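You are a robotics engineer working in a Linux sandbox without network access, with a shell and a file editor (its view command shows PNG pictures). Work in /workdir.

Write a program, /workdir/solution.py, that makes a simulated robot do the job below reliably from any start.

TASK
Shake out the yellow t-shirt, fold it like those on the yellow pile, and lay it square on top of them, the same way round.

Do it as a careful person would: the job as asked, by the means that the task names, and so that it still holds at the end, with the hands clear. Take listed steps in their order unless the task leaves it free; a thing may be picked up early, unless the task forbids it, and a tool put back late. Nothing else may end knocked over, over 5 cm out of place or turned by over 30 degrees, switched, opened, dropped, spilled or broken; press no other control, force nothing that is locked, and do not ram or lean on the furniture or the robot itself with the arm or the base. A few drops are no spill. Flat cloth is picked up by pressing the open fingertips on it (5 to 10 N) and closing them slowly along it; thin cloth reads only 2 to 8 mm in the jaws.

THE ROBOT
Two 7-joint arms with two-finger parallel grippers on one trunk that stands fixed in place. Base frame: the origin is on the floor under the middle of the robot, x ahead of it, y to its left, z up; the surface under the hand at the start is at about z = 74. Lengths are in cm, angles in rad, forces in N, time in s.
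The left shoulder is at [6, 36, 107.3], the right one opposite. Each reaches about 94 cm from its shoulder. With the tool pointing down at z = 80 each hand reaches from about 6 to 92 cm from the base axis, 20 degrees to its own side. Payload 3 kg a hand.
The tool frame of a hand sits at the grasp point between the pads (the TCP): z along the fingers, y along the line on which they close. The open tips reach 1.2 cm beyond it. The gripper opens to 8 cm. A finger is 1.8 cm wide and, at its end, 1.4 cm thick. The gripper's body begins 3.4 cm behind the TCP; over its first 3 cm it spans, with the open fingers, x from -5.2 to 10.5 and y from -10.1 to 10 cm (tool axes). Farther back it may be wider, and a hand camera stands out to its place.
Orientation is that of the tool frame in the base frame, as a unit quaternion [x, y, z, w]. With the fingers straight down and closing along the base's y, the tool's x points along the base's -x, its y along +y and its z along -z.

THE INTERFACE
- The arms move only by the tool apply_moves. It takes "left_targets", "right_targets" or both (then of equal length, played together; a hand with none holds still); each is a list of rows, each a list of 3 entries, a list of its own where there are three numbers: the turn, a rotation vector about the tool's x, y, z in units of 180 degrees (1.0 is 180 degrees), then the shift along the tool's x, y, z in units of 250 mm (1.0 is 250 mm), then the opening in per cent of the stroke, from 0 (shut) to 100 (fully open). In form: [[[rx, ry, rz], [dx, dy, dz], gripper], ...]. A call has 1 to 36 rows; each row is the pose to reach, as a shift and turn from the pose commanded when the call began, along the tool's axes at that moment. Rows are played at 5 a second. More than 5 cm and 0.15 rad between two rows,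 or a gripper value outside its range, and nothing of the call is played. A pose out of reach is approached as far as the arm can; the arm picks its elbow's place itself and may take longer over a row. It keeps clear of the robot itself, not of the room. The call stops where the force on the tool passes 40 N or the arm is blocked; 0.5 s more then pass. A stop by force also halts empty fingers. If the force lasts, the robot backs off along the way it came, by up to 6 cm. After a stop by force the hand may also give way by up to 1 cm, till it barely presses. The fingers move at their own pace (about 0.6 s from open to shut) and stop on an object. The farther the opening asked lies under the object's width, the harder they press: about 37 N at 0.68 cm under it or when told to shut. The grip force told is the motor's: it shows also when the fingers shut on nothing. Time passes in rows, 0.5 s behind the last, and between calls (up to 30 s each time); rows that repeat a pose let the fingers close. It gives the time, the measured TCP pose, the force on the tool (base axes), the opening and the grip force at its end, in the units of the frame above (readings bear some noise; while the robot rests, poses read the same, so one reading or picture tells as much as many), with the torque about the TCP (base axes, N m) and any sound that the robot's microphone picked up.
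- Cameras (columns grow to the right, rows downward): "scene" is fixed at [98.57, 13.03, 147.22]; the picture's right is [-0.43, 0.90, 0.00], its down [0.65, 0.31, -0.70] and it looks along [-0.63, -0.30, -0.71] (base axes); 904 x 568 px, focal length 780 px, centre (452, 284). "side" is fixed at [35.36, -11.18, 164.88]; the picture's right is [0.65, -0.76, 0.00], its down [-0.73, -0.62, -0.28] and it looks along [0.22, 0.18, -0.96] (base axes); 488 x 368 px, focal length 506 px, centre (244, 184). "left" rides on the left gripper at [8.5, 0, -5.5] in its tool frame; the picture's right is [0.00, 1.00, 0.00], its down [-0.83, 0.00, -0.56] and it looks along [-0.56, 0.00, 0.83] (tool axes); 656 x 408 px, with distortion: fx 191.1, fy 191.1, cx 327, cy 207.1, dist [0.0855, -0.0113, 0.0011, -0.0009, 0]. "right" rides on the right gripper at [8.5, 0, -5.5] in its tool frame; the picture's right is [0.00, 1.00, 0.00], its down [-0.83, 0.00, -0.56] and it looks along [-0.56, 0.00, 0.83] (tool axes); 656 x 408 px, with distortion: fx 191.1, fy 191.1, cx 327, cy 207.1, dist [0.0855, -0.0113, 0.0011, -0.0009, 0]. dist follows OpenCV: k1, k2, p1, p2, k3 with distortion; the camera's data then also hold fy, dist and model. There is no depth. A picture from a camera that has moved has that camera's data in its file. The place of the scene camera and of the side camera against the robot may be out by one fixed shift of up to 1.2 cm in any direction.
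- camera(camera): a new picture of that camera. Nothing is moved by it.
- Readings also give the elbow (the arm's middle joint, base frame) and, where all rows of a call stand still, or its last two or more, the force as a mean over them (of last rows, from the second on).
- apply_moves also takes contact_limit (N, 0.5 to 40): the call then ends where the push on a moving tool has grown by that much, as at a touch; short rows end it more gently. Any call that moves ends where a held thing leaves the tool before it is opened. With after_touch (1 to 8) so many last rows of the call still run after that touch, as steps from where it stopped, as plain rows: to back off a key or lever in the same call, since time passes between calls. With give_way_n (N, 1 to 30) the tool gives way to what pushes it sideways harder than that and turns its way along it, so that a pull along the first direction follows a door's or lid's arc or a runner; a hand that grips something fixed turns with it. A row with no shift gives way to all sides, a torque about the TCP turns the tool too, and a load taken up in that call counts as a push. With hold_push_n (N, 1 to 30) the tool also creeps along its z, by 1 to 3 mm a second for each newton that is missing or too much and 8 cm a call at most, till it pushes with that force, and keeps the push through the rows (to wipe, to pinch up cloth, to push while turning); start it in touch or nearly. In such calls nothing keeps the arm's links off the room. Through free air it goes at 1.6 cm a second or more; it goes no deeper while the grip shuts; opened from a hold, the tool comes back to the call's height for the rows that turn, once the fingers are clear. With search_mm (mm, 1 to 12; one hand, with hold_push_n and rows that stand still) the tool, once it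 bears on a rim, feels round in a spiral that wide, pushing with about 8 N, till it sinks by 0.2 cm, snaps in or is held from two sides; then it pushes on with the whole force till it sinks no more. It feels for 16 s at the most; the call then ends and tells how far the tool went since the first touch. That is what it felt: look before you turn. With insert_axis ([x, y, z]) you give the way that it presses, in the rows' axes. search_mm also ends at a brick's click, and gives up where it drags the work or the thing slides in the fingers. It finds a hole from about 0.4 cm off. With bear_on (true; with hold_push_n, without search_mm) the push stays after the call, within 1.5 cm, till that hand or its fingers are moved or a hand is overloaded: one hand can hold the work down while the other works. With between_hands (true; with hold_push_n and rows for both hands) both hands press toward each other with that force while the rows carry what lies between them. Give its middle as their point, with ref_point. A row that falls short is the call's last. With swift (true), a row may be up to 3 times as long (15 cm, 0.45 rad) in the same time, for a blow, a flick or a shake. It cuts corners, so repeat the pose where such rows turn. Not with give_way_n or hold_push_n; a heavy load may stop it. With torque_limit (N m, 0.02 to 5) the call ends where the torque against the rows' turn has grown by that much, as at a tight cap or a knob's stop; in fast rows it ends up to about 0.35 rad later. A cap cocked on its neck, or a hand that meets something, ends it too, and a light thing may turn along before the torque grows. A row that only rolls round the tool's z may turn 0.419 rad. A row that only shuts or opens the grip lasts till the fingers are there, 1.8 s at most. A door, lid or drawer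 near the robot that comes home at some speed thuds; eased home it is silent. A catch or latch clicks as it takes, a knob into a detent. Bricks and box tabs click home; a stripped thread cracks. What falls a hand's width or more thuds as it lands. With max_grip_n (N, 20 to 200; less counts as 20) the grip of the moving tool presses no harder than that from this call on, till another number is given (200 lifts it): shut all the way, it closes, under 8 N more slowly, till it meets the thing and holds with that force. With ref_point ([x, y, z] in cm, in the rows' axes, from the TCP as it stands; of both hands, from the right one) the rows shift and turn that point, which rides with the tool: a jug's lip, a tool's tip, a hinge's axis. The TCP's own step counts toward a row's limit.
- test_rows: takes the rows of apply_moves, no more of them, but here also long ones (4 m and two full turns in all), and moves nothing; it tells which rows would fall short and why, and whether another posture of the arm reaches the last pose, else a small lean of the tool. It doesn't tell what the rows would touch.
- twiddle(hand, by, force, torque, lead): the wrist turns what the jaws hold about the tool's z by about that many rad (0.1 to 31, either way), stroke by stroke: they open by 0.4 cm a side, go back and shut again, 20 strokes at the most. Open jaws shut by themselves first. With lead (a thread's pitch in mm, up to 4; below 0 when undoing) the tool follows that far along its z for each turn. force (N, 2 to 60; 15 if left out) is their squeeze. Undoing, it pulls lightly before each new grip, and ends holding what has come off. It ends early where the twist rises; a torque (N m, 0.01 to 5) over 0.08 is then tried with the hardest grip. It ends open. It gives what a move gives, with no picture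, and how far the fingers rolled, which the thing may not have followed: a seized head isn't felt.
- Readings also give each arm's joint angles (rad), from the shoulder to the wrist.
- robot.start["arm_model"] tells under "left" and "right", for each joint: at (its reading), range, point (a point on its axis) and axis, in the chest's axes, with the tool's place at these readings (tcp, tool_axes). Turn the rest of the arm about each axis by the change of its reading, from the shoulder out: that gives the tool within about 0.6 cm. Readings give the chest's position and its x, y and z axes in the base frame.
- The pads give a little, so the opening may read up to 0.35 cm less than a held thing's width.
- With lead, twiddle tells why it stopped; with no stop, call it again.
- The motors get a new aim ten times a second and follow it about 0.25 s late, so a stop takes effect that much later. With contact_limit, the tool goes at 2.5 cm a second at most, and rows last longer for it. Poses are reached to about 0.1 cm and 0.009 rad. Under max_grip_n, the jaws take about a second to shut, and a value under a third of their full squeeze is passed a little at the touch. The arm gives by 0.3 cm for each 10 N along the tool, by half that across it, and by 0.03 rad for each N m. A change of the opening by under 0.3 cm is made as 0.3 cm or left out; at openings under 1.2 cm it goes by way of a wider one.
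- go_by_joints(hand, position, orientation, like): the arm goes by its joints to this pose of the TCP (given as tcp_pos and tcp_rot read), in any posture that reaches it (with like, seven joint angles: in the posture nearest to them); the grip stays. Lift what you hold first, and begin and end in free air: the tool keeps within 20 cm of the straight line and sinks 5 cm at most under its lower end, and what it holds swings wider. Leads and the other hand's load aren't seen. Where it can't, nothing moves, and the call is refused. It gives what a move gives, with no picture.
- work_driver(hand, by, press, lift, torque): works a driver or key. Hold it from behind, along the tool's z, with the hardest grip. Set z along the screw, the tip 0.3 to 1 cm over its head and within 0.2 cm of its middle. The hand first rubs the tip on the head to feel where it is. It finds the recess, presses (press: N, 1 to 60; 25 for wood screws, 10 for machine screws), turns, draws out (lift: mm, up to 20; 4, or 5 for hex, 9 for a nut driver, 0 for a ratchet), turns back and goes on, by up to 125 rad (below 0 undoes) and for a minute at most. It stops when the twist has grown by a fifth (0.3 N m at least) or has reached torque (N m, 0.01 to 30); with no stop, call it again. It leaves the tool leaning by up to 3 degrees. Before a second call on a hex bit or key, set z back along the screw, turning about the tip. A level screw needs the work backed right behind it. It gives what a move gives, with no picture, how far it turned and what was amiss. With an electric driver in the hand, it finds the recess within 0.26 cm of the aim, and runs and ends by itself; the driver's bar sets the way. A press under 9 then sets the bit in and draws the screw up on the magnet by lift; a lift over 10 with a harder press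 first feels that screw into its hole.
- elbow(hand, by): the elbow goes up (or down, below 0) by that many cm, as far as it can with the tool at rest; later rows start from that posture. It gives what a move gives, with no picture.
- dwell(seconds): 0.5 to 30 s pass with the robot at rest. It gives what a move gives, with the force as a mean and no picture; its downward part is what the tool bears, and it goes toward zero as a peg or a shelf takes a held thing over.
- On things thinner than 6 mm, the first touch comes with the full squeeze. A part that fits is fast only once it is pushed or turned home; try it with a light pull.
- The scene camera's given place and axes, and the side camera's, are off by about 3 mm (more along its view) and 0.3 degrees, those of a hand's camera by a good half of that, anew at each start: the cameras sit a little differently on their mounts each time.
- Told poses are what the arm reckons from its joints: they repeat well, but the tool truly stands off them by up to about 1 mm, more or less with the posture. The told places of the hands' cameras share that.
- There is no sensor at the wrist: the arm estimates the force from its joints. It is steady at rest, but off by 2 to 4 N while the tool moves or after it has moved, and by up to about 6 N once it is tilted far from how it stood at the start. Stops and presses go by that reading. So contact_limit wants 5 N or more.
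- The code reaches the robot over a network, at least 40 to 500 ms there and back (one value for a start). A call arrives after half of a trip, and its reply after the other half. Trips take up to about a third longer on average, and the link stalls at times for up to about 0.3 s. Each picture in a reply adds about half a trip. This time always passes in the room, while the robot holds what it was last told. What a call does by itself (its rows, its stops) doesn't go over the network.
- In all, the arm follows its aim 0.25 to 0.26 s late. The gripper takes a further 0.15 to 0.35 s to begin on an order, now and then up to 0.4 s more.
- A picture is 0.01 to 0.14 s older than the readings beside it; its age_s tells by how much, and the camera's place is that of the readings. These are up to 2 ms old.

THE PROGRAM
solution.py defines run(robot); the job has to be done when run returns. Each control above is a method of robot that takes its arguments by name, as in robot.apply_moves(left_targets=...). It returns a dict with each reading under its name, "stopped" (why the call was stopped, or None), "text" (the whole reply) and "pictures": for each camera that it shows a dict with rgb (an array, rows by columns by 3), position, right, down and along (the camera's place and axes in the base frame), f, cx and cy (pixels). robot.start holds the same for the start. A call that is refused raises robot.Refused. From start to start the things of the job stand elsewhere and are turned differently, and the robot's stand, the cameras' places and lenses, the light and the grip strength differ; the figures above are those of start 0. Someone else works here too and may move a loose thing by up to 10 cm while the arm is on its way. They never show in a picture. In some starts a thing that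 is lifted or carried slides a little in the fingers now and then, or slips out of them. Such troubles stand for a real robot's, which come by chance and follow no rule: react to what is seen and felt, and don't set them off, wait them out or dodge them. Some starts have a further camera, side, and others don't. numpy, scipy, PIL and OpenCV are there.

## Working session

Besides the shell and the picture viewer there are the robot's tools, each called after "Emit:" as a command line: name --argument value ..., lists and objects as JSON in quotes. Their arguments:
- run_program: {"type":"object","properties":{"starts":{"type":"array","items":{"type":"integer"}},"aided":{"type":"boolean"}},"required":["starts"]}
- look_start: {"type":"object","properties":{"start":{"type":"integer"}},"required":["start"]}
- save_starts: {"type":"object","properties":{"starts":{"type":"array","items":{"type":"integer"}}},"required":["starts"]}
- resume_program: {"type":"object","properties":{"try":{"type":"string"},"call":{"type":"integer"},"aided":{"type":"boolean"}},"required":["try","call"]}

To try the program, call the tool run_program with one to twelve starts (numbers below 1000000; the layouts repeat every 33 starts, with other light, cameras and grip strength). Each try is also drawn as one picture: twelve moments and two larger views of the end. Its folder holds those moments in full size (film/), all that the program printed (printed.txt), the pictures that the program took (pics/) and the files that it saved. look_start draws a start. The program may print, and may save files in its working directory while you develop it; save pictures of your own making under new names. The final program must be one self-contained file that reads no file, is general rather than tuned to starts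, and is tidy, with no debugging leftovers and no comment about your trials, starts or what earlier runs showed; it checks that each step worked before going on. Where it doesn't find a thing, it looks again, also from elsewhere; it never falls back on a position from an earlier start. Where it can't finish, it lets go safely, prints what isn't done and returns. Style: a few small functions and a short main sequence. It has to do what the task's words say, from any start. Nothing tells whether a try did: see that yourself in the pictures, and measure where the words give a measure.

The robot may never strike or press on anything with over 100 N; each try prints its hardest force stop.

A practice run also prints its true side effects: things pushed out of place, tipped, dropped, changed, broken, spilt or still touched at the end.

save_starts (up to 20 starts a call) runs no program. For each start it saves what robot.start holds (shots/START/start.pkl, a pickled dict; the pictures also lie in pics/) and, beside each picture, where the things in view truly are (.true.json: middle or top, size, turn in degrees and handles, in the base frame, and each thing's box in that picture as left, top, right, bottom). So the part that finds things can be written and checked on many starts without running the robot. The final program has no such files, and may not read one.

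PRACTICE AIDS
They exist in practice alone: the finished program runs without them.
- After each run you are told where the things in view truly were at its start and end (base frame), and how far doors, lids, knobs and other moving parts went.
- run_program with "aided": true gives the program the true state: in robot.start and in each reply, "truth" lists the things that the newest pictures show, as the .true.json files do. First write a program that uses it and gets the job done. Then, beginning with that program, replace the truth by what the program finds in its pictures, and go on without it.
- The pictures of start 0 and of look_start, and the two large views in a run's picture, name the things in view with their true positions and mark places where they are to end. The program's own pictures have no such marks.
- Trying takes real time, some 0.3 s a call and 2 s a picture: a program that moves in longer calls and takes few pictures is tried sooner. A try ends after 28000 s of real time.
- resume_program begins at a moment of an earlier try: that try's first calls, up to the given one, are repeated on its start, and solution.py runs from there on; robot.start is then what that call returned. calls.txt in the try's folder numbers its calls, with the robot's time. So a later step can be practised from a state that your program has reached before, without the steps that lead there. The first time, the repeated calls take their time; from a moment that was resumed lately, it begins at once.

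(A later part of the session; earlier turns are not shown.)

```bash
cd /workdir; python3 /tmp/t21.py far right heap | cut -c1-120
```

```text
far    turn -0.49 035_start103  k19  x -2 len 51.6 fit 52.6
far    turn -0.41 035_start122  k7   x -4 len 57.7 fit 138.6
far    turn -0.37 035_start106  k8   x -3 len 55.8 fit 138.2
far    turn -0.29 035_start106  k24  x -2 len 52.6 fit -3.9
far    turn -0.27 035_start123  k9   x -7 len 51.4 fit 179.0
far    turn -0.26 035_start103  k6   x -6 len 52.9 fit 62.1
far    turn -0.25 035_start103  k5   x -4 len 53.0 fit 62.7
far    turn -0.25 035_start106  k7   x -5 len 51.5 fit -12.4
far    turn -0.24 035_start103  k21  x -4 len 41.5 fit -
far    turn -0.21 035_start103  k15  x -7 len 50.8 fit 86.5
far    turn -0.21 035_start123  k11  x -5 len 52.6 fit 59.2
far    turn -0.20 035_start103  k7   x-10 len 52.3 fit 137.5
far    turn -0.19 032_start91   k3  held H1:1 H2:27   tail S1:3 N:7     x -3 len 51.6 fit -
far    turn -0.19 035_start103  k13  x -5 len 52.5 fit -40.9
far    turn -0.18 035_start106  k14  x -2 len 41.3 fit -
far    turn -0.17 035_start124  k4   x -2 len 55.2 fit -138.2
far    turn -0.16 035_start106  k22  x -8 len 52.7 fit 59.7
far    turn -0.15 032_start73   k3  held H1:2 S1:2    tail S2:7 N:13    x -3 len 41.8 fit -
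far    turn -0.15 035_start123  k7   x -6 len 52.1 fit 177.6
far    turn -0.13 032_start81   k8  held H1:3 H2:25   tail N:3 S1:3     x -8 len 50.6 fit -
far    turn -0.13 035_start106  k3   x -2 len 40.4 fit -
far    turn -0.11 035_start103  k11  x -5 len 51.6 fit -104.2
far    turn -0.11 035_start106  k23  x -8 len 51.7 fit -178.7
far    turn -0.11 035_start122  k17  x +1 len 54.7 fit -179.5
far    turn -0.07 035_start103  k20  x -8 len 54.9 fit 175.2
far    turn -0.05 035_start103  k4   x -8 len 54.6 fit 54.4
far    turn -0.05 035_start106  k27  x -6 len 50.7 fit -
far    turn -0.05 035_start123  k12  x -8 len 52.5 fit 130.6
far    turn -0.03 035_start103  k3   x -8 len 53.1 fit -179.5
far    turn -0.01 035_start123  k10  x -5 len 52.1 fit 176.3
far    turn +0.01 035_start122  k18  x -6 len 56.4 fit 137.5
far    turn +0.05 035_start106  k25  x +1 len 51.3 fit 116.8
far    turn +0.07 035_start103  k14  x -6 len 53.2 fit -40.8
far    turn +0.09 035_start106  k6   x -1 len 53.3 fit 177.3
far    turn +0.11 035_start103  k12  x -1 len 51.9 fit 173.9
far    turn +0.13 035_start123  k8   x -4 len 52.3 fit 60.0
far    turn +0.22 035_start114  k12  x -6 len 55.8 fit 141.6
far    turn +0.35 035_start103  k23  x +1 len 55.3 fit -136.7
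far    turn +0.41 032_start81   k5  held S2:2 N:26    tail H2:2 S1:10   x +4 len 53.7 fit -139.9
far    turn +0.47 032_start81   k12 held S1:2 N:26    tail H1:6 S2:9    x -4 len 55.8 fit -145.1
far    turn +0.47 035_start114  k5   x -3 len 36.1 fit -
far    turn +1.76 032_start81   k6  held H2:2 H1:27   tail S2:6 N:11    x -6 len 54.0 fit 130.8
heap   turn +0.36 035_start111  k1   x +1 len 48.6 fit -
heap   turn +0.45 025_start7    k1  held S2:2 N:25    tail H2:2 S1:5    x -0 len 48.7 fit -
heap   turn +0.45 031_start40   k1  held S2:1 N:25    tail H2:2 S1:4    x -1 len 48.7 fit -
heap   turn +0.45 031_start45   k1  held S2:1 N:25    tail H2:2 S1:8    x -0 len 48.3 fit -
heap   turn +0.49 035_start106  k1   x -2 len 48.1 fit -
heap   turn +0.53 032_start73   k1  held S2:1 N:24    tail H2:2 S1:6    x -1 len 49.1 fit -
heap   turn +0.55 032_start70   k1  held S2:1 N:24    tail H2:3 S1:4    x +1 len 48.7 fit -
heap   turn +0.58 025_start19   k1  held S2:1 N:24    tail H2:2 S1:11   x -3 len 49.0 fit -
heap   turn +0.58 035_start118  k1   x -1 len 49.0 fit -
heap   turn +0.61 025_start4    k1  held S2:2 N:24    tail H2:2 S1:9    x -1 len 48.4 fit -
heap   turn +0.61 032_start59   k1  held S2:1 N:24    tail H2:5 S1:9    x -0 len 47.1 fit -
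heap   turn +0.62 031_start62   k1  held S2:1 N:25    tail H2:2 S1:11   x -3 len 49.4 fit -
heap   turn +0.62 032_start38   k1  held S2:2 N:25    tail H2:3 S1:6    x +0 len 49.3 fit -
heap   turn +0.63 031_start52   k1  held S2:2 N:24    tail H2:3 S1:9    x -1 len 48.7 fit -
heap   turn +0.63 035_start114  k1   x -0 len 48.3 fit -
heap   turn +0.64 025_start25   k1  held S2:2 N:25    tail H2:3 S1:5    x -3 len 48.9 fit -
heap   turn +0.64 031_start37   k1  held S2:1 N:24    tail H2:3 S1:6    x +0 len 46.8 fit -
heap   turn +0.65 025_start29   k1  held S2:2 N:24    tail S1:1 H2:3    x -1 len 47.9 fit -
heap   turn +0.67 031_start33   k1  held S2:1 N:25    tail H2:3 S1:5    x -0 len 48.9 fit -
heap   turn +0.67 035_start103  k1   x -0 len 48.9 fit -
heap   turn +0.68 032_start46   k1  held S2:2 N:25    tail H2:3 S1:5    x +1 len 49.3 fit -
heap   turn +0.69 025_start0    k1  held S2:1 N:25    tail H2:3 S1:4    x -2 len 48.7 fit -
heap   turn +0.69 031_start48   k1  held S2:2 N:24    tail H2:2 S1:9    x +0 len 49.3 fit -
heap   turn +0.69 035_start123  k1   x +4 len 47.8 fit -
heap   turn +0.70 025_start10   k1  held S2:2 N:24    tail H2:2 S1:5    x -2 len 48.1 fit -
heap   turn +0.72 031_start36   k1  held S2:2 N:26    tail H2:3 S1:4    x -2 len 49.3 fit -
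heap   turn +0.72 032_start81   k1  held S2:1 N:24    tail H2:3 S1:6    x -1 len 48.6 fit -
heap   turn +0.73 025_start24   k1  held S2:1 N:25    tail H2:2 S1:7    x +5 len 48.7 fit -
heap   turn +0.74 025_start12   k1  held S2:1 N:25    tail H2:2 S1:6    x -0 len 49.6 fit -
heap   turn +0.75 025_start15   k1  held S2:1 N:24    tail H2:3 S1:9    x -4 len 49.2 fit -
heap   turn +0.75 032_start69   k1  held S2:1 N:24    tail H2:2 S1:8    x -0 len 49.2 fit -
heap   turn +0.75 032_start91   k1  held S2:1 N:24    tail H2:2 S1:9    x -3 len 48.3 fit -
heap   turn +0.76 031_start58   k1  held S2:2 N:25    tail H2:2 S1:4    x -2 len 48.8 fit -
heap   turn +0.78 035_start122  k1   x +3 len 49.8 fit -
heap   turn +0.78 035_start132  k1   x -3 len 48.6 fit -
heap   turn +0.79 031_start43   k1  held S2:2 N:25    tail H2:2 S1:7    x +0 len 50.0 fit -
heap   turn +0.79 032_start53   k1  held S2:1 N:25    tail H2:3 S1:5    x -4 len 48.4 fit -
heap   turn +0.79 035_start109  k1   x -2 len 48.2 fit -
heap   turn +0.80 035_start102  k1   x -2 len 48.6 fit -
heap   turn +0.82 035_start124  k1   x -1 len 48.6 fit -
heap   turn +0.83 031_start57   k1  held S2:4 N:26    tail H2:2 S1:3    x +2 len 49.7 fit -
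heap   turn +0.84 025_start3    k1  held S2:2 N:24    tail H2:2 S1:9    x +1 len 49.1 fit -
heap   turn +0.92 032_start60   k1  held S2:2 N:25    tail H2:2 S1:5    x -2 len 49.4 fit -
heap   turn +0.93 032_start49   k1  held S2:2 N:25    tail H2:3 S1:6    x -0 len 48.9 fit -
heap   turn +0.97 025_start17   k1  held S2:2 N:25    tail H2:3 S1:4    x -2 len 48.5 fit -
heap   turn +0.98 032_start83   k1  held S2:2 N:25    tail H2:3 S1:3    x -3 len 48.2 fit -
heap   turn +0.98 035_start116  k1   x -3 len 49.4 fit -
heap   turn +1.00 034_start46   k1  held H2:10 H1:14  tail N:1 S2:4     x +6 len 32.6 fit -
heap   turn +1.01 031_start50   k1  held S2:1 N:24    tail H2:3 S1:8    x -2 len 48.7 fit -
right  turn +1.40 032_start81   k13 held H1:2 H2:28   tail S1:3 N:10    x -8 len 57.9 fit 136.3
right  turn +1.68 035_start106  k13  x -7 len 52.6 fit -27.8
right  turn +1.76 035_start103  k17  x -7 len 56.4 fit 135.7
right  turn +1.88 035_start103  k24  x -4 len 56.6 fit 142.2
right  turn +2.04 035_start122  k15  x-12 len 55.0 fit 143.4
right  turn +2.12 035_start124  k5   x -5 len 56.0 fit 136.7
```

```bash
cd /workdir; ls; ls dev; cat dev/mk.sh; wc dev/p_*.py; cat dev/p_core.py
```

```text
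__pycache__
dev
pics
runs
shots
solution.py
start0
viz
brief.sh
chain.py
e1.py
e2.py
e3.py
e4.py
e5.py
e6.py
e7.py
e8.py
e9.py
e_base.py
e_fold.py
e_pair.py
f1.py
f2.py
f3.py
f4.py
f5.py
fake.py
flare.py
g1.py
g2.py
g3.py
h1.py
h2.py
last.sh
lib0.py
lib1.py
mk.sh
mont.py
offline.py
p_core.py
p_core_030.py
p_core_032.py
p_core_old.py
p_end.py
p_fit.py
p_job.py
p_job_020.py
p_job_025.py
p_job_031.py
p_job_032.py
p_job_old.py
p_log.py
pick.py
show.py
tails.py
tops.py
tv.py
vis.py
cd /workdir; cat dev/p_core.py dev/p_fit.py dev/p_log.py dev/p_job.py "$@" > solution.py; python3 -m py_compile solution.py; date
   343   2080  15840 dev/p_core.py
   337   2006  15280 dev/p_core_030.py
   343   2080  15840 dev/p_core_032.py
   292   1644  12580 dev/p_core_old.py
    77    498   3861 dev/p_end.py
    79    451   3681 dev/p_fit.py
   502   2999  24734 dev/p_job.py
   308   1922  15608 dev/p_job_020.py
   440   2605  21656 dev/p_job_025.py
   489   2923  24061 dev/p_job_031.py
   501   2989  24644 dev/p_job_032.py
   140    911   6766 dev/p_job_old.py
    21    241   2076 dev/p_log.py
  3872  23349 186627 total
import contextlib
import itertools

import cv2
import numpy as np
from scipy import ndimage, optimize
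from scipy.spatial.transform import Rotation as Rot

# Lengths are in cm and angles in rad, in the base frame.
HANDS = ("left", "right")
SIDE = {"left": 1.0, "right": -1.0}
OTHER = {"left": "right", "right": "left"}
SHOULDER = {hand: np.array([6.0, 36.0 * SIDE[hand], 107.3]) for hand in HANDS}
UPPER_ARM, FOREARM, WRIST_OFFSET, TOOL_LENGTH = 32.7, 39.3, 8.8, 20.7
WRIST_RANGE = (25.0, 70.5)          # usable distances of the wrist from the shoulder
REACH = 92.5                        # of the TCP from the shoulder, with the hand stretched out
TIP = 1.2                           # the fingertips end this far beyond the TCP
BODY_CORNERS = np.array([(-5.2, 0, -3.4), (10.5, 0, -3.4)] + [(x, y, -3.4) for x in (-3, 3) for y in (-10, 10)])
TABLE = 74.0
FINGERS_DOWN = Rot.from_quat([0, 1, 0, 0])
X, Y, Z, YAW, LEAN, GRIP = 0, 1, 2, 3, slice(4, 6), 6    # a hand's pose is one such vector
SHAKE = (11, 11, -1, -1, 11, 11, -1, 0)
TENSION = 4.0                       # N between the hands that draws the cloth just taut
FOLD_LINE, FOLD_SPAN = 10.6, 20.0   # the first side folds under this far from the shirt's middle, the second this far from it
SLACK = 1.6                         # the hands carry the folded shirt this much closer together than they took it
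ATTEMPTS, PATIENCE = 12, 1500       # no new attempt is begun after so many, or after so many seconds


class Setback(Exception):
    """A step did not work; the shirt has to be looked at anew."""


def unit(v):
    v = np.asarray(v, float)
    return v / max(np.linalg.norm(v), 1e-9)


def heading(angle):
    return np.array([np.cos(angle), np.sin(angle)])


def angle_of(v):
    return float(np.arctan2(v[1], v[0]))


def across(v):
    return np.array([-v[1], v[0]])


def wrap(angle):
    return (angle + np.pi) % (2 * np.pi) - np.pi


# ---------------------------------------------------------------- the arms

def rotation(pose):
    """Fingers down, turned by the yaw, then swung toward the horizontal lean vector."""
    lean_x, lean_y = pose[LEAN]
    return Rot.from_rotvec([lean_y, -lean_x, 0]) * Rot.from_euler("z", pose[YAW]) * FINGERS_DOWN


def finger_axis(lean):
    tilt = np.hypot(*lean)
    return np.array([*(np.sinc(tilt / np.pi) * np.asarray(lean)), -np.cos(tilt)])


def wrist_place(hand, pose):
    axis = finger_axis(pose[LEAN])
    flange = pose[:3] - TOOL_LENGTH * axis
    back = SHOULDER[hand] - flange
    return flange + WRIST_OFFSET * unit(back - (back @ axis) * axis)


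def overreach(hand, pose):
    """How far the wrist would be beyond (+) or short of (-) its range."""
    distance = np.linalg.norm(wrist_place(hand, pose) - SHOULDER[hand])
    return distance - np.clip(distance, *WRIST_RANGE)


def arm_balls(hand, pose):
    """Centres and radii of balls that cover the arm, with its elbow up."""
    shoulder, wrist = SHOULDER[hand], wrist_place(hand, pose)
    span = min(np.linalg.norm(wrist - shoulder), UPPER_ARM + FOREARM - 0.1)
    out = unit(wrist - shoulder)
    along = (span ** 2 + UPPER_ARM ** 2 - FOREARM ** 2) / (2 * span)
    elbow = shoulder + along * out + np.sqrt(max(UPPER_ARM ** 2 - along ** 2, 0)) * unit([0, 0, 1] - out[2] * out)
    tool = [(0, 0, -1, 2), (0, -7, -7, 4), (0, 7, -7, 4), (0, 0, -7, 4.5), (8.5, 0, -5.5, 3),
            (0, 0, -13, 6.5), (0, 0, -20, 6), (0, 0, -25, 5)]
    tool = np.array(tool, float)
    centres = np.vstack([pose[:3] + rotation(pose).apply(tool[:, :3]), np.linspace(wrist, elbow, 6)])
    return centres, np.r_[tool[:, 3], np.full(6, 9.0)]


def gaps_between(left, right):
    return np.linalg.norm(left[0][:, None] - right[0][None], axis=2) - left[1][:, None] - right[1][None]


def clearance(poses):
    return gaps_between(*(arm_balls(hand, poses[hand]) for hand in HANDS)).min()


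def headroom(pose):
    """The height of the gripper body's lowest corner over the table."""
    return pose[Z] + rotation(pose).apply(BODY_CORNERS)[:, Z].min() - TABLE


def eased(goals, others):
    """The goals, leant as little as it takes to reach them, clear of the table and of the other arm."""
    def leant(change):
        return {h: goals[h] + np.r_[0, 0, 0, 0, d, 0] for h, d in zip(goals, change.reshape(-1, 2))}

    def strains(change):
        poses = leant(change)
        gaps = gaps_between(*(arm_balls(h, poses.get(h, others[h])) for h in HANDS))
        return np.r_[1.5 * change, np.linalg.norm(np.minimum(gaps - 4, 0)), [2 * overreach(h, p) for h, p in poses.items()],
                     [3 * min(headroom(p) - 1, 0) for p in poses.values()]]

    none = np.zeros(2 * len(goals))
    return leant(optimize.least_squares(strains, none, max_nfev=25, xtol=0.01).x) if strains(none).any() else goals


def yaw_room(hand, xy, yaw):
    """How far the last joint is from its stops."""
    turned = SIDE[hand] * (yaw - angle_of(xy - SHOULDER[hand][:2]))
    return min(turned + 3.6, 2.05 - turned)


def to(xy=None, z=None, yaw=None, lean=None, grip=None):
    """A way point; what is left out stays as it was."""
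    parts = [(xy, 2), (z, 1), (yaw, 1), (lean, 2), (grip, 1)]
    return np.concatenate([np.full(n, np.nan) if v is None else np.reshape(v, n) for v, n in parts]).astype(float)


class Arms:
    """Moves both hands through way points and keeps track of what they were told and hold."""

    def __init__(self, robot):
        self.robot, self.reply = robot, robot.start
        self.pose = {hand: np.r_[np.zeros(6), 100 * self.opening(hand) / 8].clip(0, 100) for hand in HANDS}
        self.holding = set()
        for hand in HANDS:  #DEV
            if self.reply[hand + "_finger_force"] > 10: self.holding.add(hand); self.pose[hand][GRIP] = 0  #DEV
        for hand in HANDS:
            self.pose[hand][YAW] = -0.8 * SIDE[hand] + angle_of(self.place(hand) - SHOULDER[hand])
            self.read_pose(hand)

    def place(self, hand):
        return np.array(self.reply[hand + "_tcp_pos"], float)

    def opening(self, hand):
        return self.reply[hand + "_opening"]

    def read_pose(self, hand):
        pose, turn = self.pose[hand], Rot.from_quat(self.reply[hand + "_tcp_rot"])
        axis = turn.apply([0, 0, 1.0])
        pose[:3], pose[LEAN] = self.place(hand), unit(axis[:2]) * np.arccos(np.clip(-axis[2], -1, 1))
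        pose[YAW] -= (rotation(pose).inv() * turn).as_rotvec()[2]

    def path(self, ways, step, turn, exact=False):
        """Rows for all hands through their way points, each within the step and the turn."""
        rows, now = [], {hand: self.pose[hand] for hand in ways}
        last = dict(now)
        for i in range(max(map(len, ways.values()))):
            goal = {hand: np.where(np.isnan(way[i]), now[hand], way[i]) if i < len(way) else now[hand]
                    for hand, way in ways.items()}
            size = lambda a, b: max(max(np.linalg.norm((a[h] - b[h])[:3]) / step,
                                        (rotation(a[h]).inv() * rotation(b[h])).magnitude() / turn) for h in ways)
            count = int(np.ceil(max(size(now, goal), *[abs((goal[h] - now[h])[YAW]) / turn for h in ways], 1) - 1e-6))
            for k in range(1, count + 1):
                row = {h: now[h] + (goal[h] - now[h]) * k / count for h in ways}
                row = row if exact else eased(row, self.pose)
                parts = int(np.ceil(max(size(last, row) / 1.02, 1)))
                rows += [{h: last[h] + (row[h] - last[h]) * j / parts for h in ways} for j in range(1, parts + 1)]
                last = row
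            now = goal
        return rows

    def play(self, rows, **options):
        targets = {}
        for hand in rows[0]:
            back = rotation(self.pose[hand]).inv()
            targets[hand + "_targets"] = [[((back * rotation(row[hand])).as_rotvec() / np.pi).tolist(),
                                           (back.apply((row[hand] - self.pose[hand])[:3]) / 25).tolist(),
                                           float(np.clip(row[hand][GRIP], 0, 100))] for row in rows]
        self.reply = self.robot.apply_moves(**targets, **options)
        for hand in rows[0]:
            self.pose[hand] = rows[-1][hand].copy()
            if self.reply["stopped"] or "hold_push_n" in options or self.miss(hand, rows[-1]) > 1.5:
                self.read_pose(hand)
        log_move(self, rows, options)  #DEV
        return self.reply["stopped"]

    def least_gap(self, rows):
        return min(clearance({**self.pose, **row}) for row in rows)

    def miss(self, hand, row):
        return np.linalg.norm(self.place(hand) - row[hand][:3])

    def move(self, ways, speed=24.0, exact=False):
        """Plays the way points at that many cm a second, leaning where needed unless exact, and checks that all went well."""
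        options = {"swift": True} if speed > 24 else {}
        rows = self.path(ways, speed / 5, 0.42 if speed > 24 else 0.14, exact)
        if not exact and self.least_gap(rows) < min(1.0, clearance(self.pose) - 0.5):
            raise Setback("the arms would come too close")
        for first in range(0, len(rows), 36):
            stopped = self.play(rows[first:first + 36], **options)
            if stopped:
                raise Setback(stopped)
        for hand in ways:
            if self.miss(hand, rows[-1]) > 3:
                raise Setback(f"the {hand} hand fell short")
        for hand in self.holding:
            if self.opening(hand) < 0.05:
                raise Setback(f"the {hand} hand holds nothing")

    def straighten(self):
        """Brings an arm whose shoulder has wound up back to its first posture, with the hand where it is."""
        for hand in HANDS:
            if abs(np.take(self.reply[hand + "_joint angles"], [0, 2])).max() > 0.9:
                with contextlib.suppress(self.robot.Refused):
                    self.reply = self.robot.go_by_joints(hand=hand, position=self.reply[hand + "_tcp_pos"],
                                                         orientation=self.reply[hand + "_tcp_rot"],
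                                                         like=self.robot.start[hand + "_joint angles"])
                    self.read_pose(hand)
                    _N[0] += 1; log("straighten", hand, self.reply["t"], self.reply[hand + "_joint angles"])  #DEV

    def look_from(self, poses):
        """The pictures that the hands' cameras take once they have come to rest at these poses."""
        self.move({hand: [pose, pose] for hand, pose in poses.items()}, speed=50)
        return [self.picture(hand) for hand in poses]

    def picture(self, camera):
        reply = self.robot.camera(camera=camera)
        log_look(self, camera, reply)  #DEV
        return reply["pictures"][camera]


def grip_options(hand, xy, jaws, z, turn):
    """Costs and poses of the pinches at xy with both tips level, after which the wrist can turn by that much."""
    options = []
    for off in np.radians([0, 20, -20, 40, -40, 65, -65, 90]):
        for yaw in wrap(angle_of(jaws) - np.pi / 2 + off) + np.pi * np.arange(-2, 3):
            if min(yaw_room(hand, xy, yaw), yaw_room(hand, xy, yaw + turn) - 0.3) < 0.15:
                continue
            for tilt in (0, -0.15, 0.15, -0.3, 0.3, -0.45, -0.6):
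                lean = tilt * heading(yaw)
                pose = np.r_[np.r_[xy, z] - TIP * finger_axis(lean), yaw, lean, 0]
                if overreach(hand, pose) == 0:
                    options.append((2 * abs(off) + 1.5 * abs(tilt) + 0.05 * abs(yaw), pose))
    return sorted(options, key=lambda option: option[0])


def plan_pinch(arms, spots, jaws, z=TABLE, turn=0.0):
    """The best poses for pinches at these spots, with the jaws closing about along that direction."""
    jaws = jaws if isinstance(jaws, dict) else dict.fromkeys(spots, jaws)
    options = [grip_options(h, spots[h], jaws[h], z, turn) if h in spots else [(0, arms.pose[h])] for h in HANDS]
    lefts, rights = ([(cost, pose, arm_balls(h, pose)) for cost, pose in some] for h, some in zip(HANDS, options))
    best, poses = np.inf, None
    for left, right in itertools.product(lefts, rights):
        if left[0] + right[0] < best:
            gap = gaps_between(left[2], right[2]).min()
            cost = left[0] + right[0] + 0.3 * max(8 - gap, 0)
            if gap > 2 and cost < best:
                best, poses = cost, {"left": left[1], "right": right[1]}
    if poses is None:
        raise Setback("the cloth is out of reach")
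    return {h: poses[h] for h in spots}


def pinch(arms, poses, width=55, height=0.8, push=7):
    """Presses the open fingertips on the cloth and shuts them slowly."""
    above = {h: pose + [0, 0, 9, 0, 0, 0, width] for h, pose in poses.items()}
    way = {h: [pose] for h, pose in above.items()}
    if arms.least_gap(arms.path(way, 10, 0.42)) < 2:
        way = {h: [pose + [0, 15 * SIDE[h], 6, 0, 0, 0, 0], pose] for h, pose in above.items()}
    arms.move(way, speed=50 if not arms.holding & set(poses) else 24)
    arms.move({h: [pose + [0, 0, height + up, 0, 0, 0, width] for up in (1.5, 0)] for h, pose in poses.items()}, exact=True)
    grips = [width] * 6 + list(np.linspace(width, 0, 6)[1:])
    stopped = arms.play([{h: np.r_[arms.pose[h][:GRIP], g] for h in poses} for g in grips], hold_push_n=push)
    if stopped:
        arms.play([{h: np.r_[arms.pose[h][:GRIP], 0] for h in poses}])
    arms.holding |= set(poses)


def let_go(arms, hands, rise=8, width=45):
    arms.holding -= set(hands)
    arms.move({h: [to(grip=width), to(z=arms.pose[h][Z] + rise)] for h in hands})


# ---------------------------------------------------------------- seeing

CELL = 0.25                         # the table is mapped in cells of this size
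MAP_ORIGIN, MAP_SHAPE = np.array([10.0, -80.0]), (460, 720)


def to_cell(xy):
    return np.round((np.asarray(xy) - MAP_ORIGIN) / CELL).astype(int)


def places(mask):
    return np.argwhere(mask) * CELL + MAP_ORIGIN


GRID = places(np.ones(MAP_SHAPE, bool)).reshape(*MAP_SHAPE, 2)


def project(picture, points):
    """Pixel columns and rows of points; far outside the picture for those out of view."""
    rays = points - picture["position"]
    depth = np.maximum(rays @ picture["along"], 1e-3)
    x, y = rays @ picture["right"] / depth, rays @ picture["down"] / depth
    r2 = x * x + y * y
    k1, k2, p1, p2, k3 = picture.get("dist", np.zeros(5))
    gain = 1 + k1 * r2 + k2 * r2 ** 2 + k3 * r2 ** 3
    x, y = x * gain + 2 * p1 * x * y + p2 * (r2 + 2 * x * x), y * gain + p1 * (r2 + 2 * y * y) + 2 * p2 * x * y
    u, v = picture["f"] * x + picture["cx"], picture.get("fy", picture["f"]) * y + picture["cy"]
    return np.where(r2 < 4, u, -99).astype(np.float32), np.where(r2 < 4, v, -99).astype(np.float32)


def top_view(picture, z=TABLE + 0.3):
    """The picture as a map of the level plane at that height; black where nothing is seen."""
    u, v = project(picture, np.dstack([GRID, np.full(MAP_SHAPE, z)]))
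    return cv2.remap(picture["rgb"], u, v, cv2.INTER_LINEAR).astype(np.float32)


def yellow(view):
    red, green, blue = np.moveaxis(view, -1, 0)
    return (red - blue > 0.3 * (red + blue) + 4) & (green > 0.55 * red) & (green < 0.95 * red)


def blobs(mask, least):
    """The connected parts of the mask with at least that area, holes filled, the largest first."""
    labels, count = ndimage.label(ndimage.binary_opening(mask, iterations=1))
    areas = np.bincount(labels.ravel())[1:] * CELL ** 2
    return [ndimage.binary_fill_holes(labels == i + 1) for i in np.argsort(-areas) if areas[i] >= least]


def tip_toward(points, direction, inset=2.0):
    """A spot just inside the cloth's farthest tip in that direction, and the way the tip points."""
    end = points[np.argmax(points @ direction)]
    near = points[np.linalg.norm(points - end, axis=1) < 4.5]
    axis = unit(end - near.mean(0))
    return end - inset * axis, axis
```

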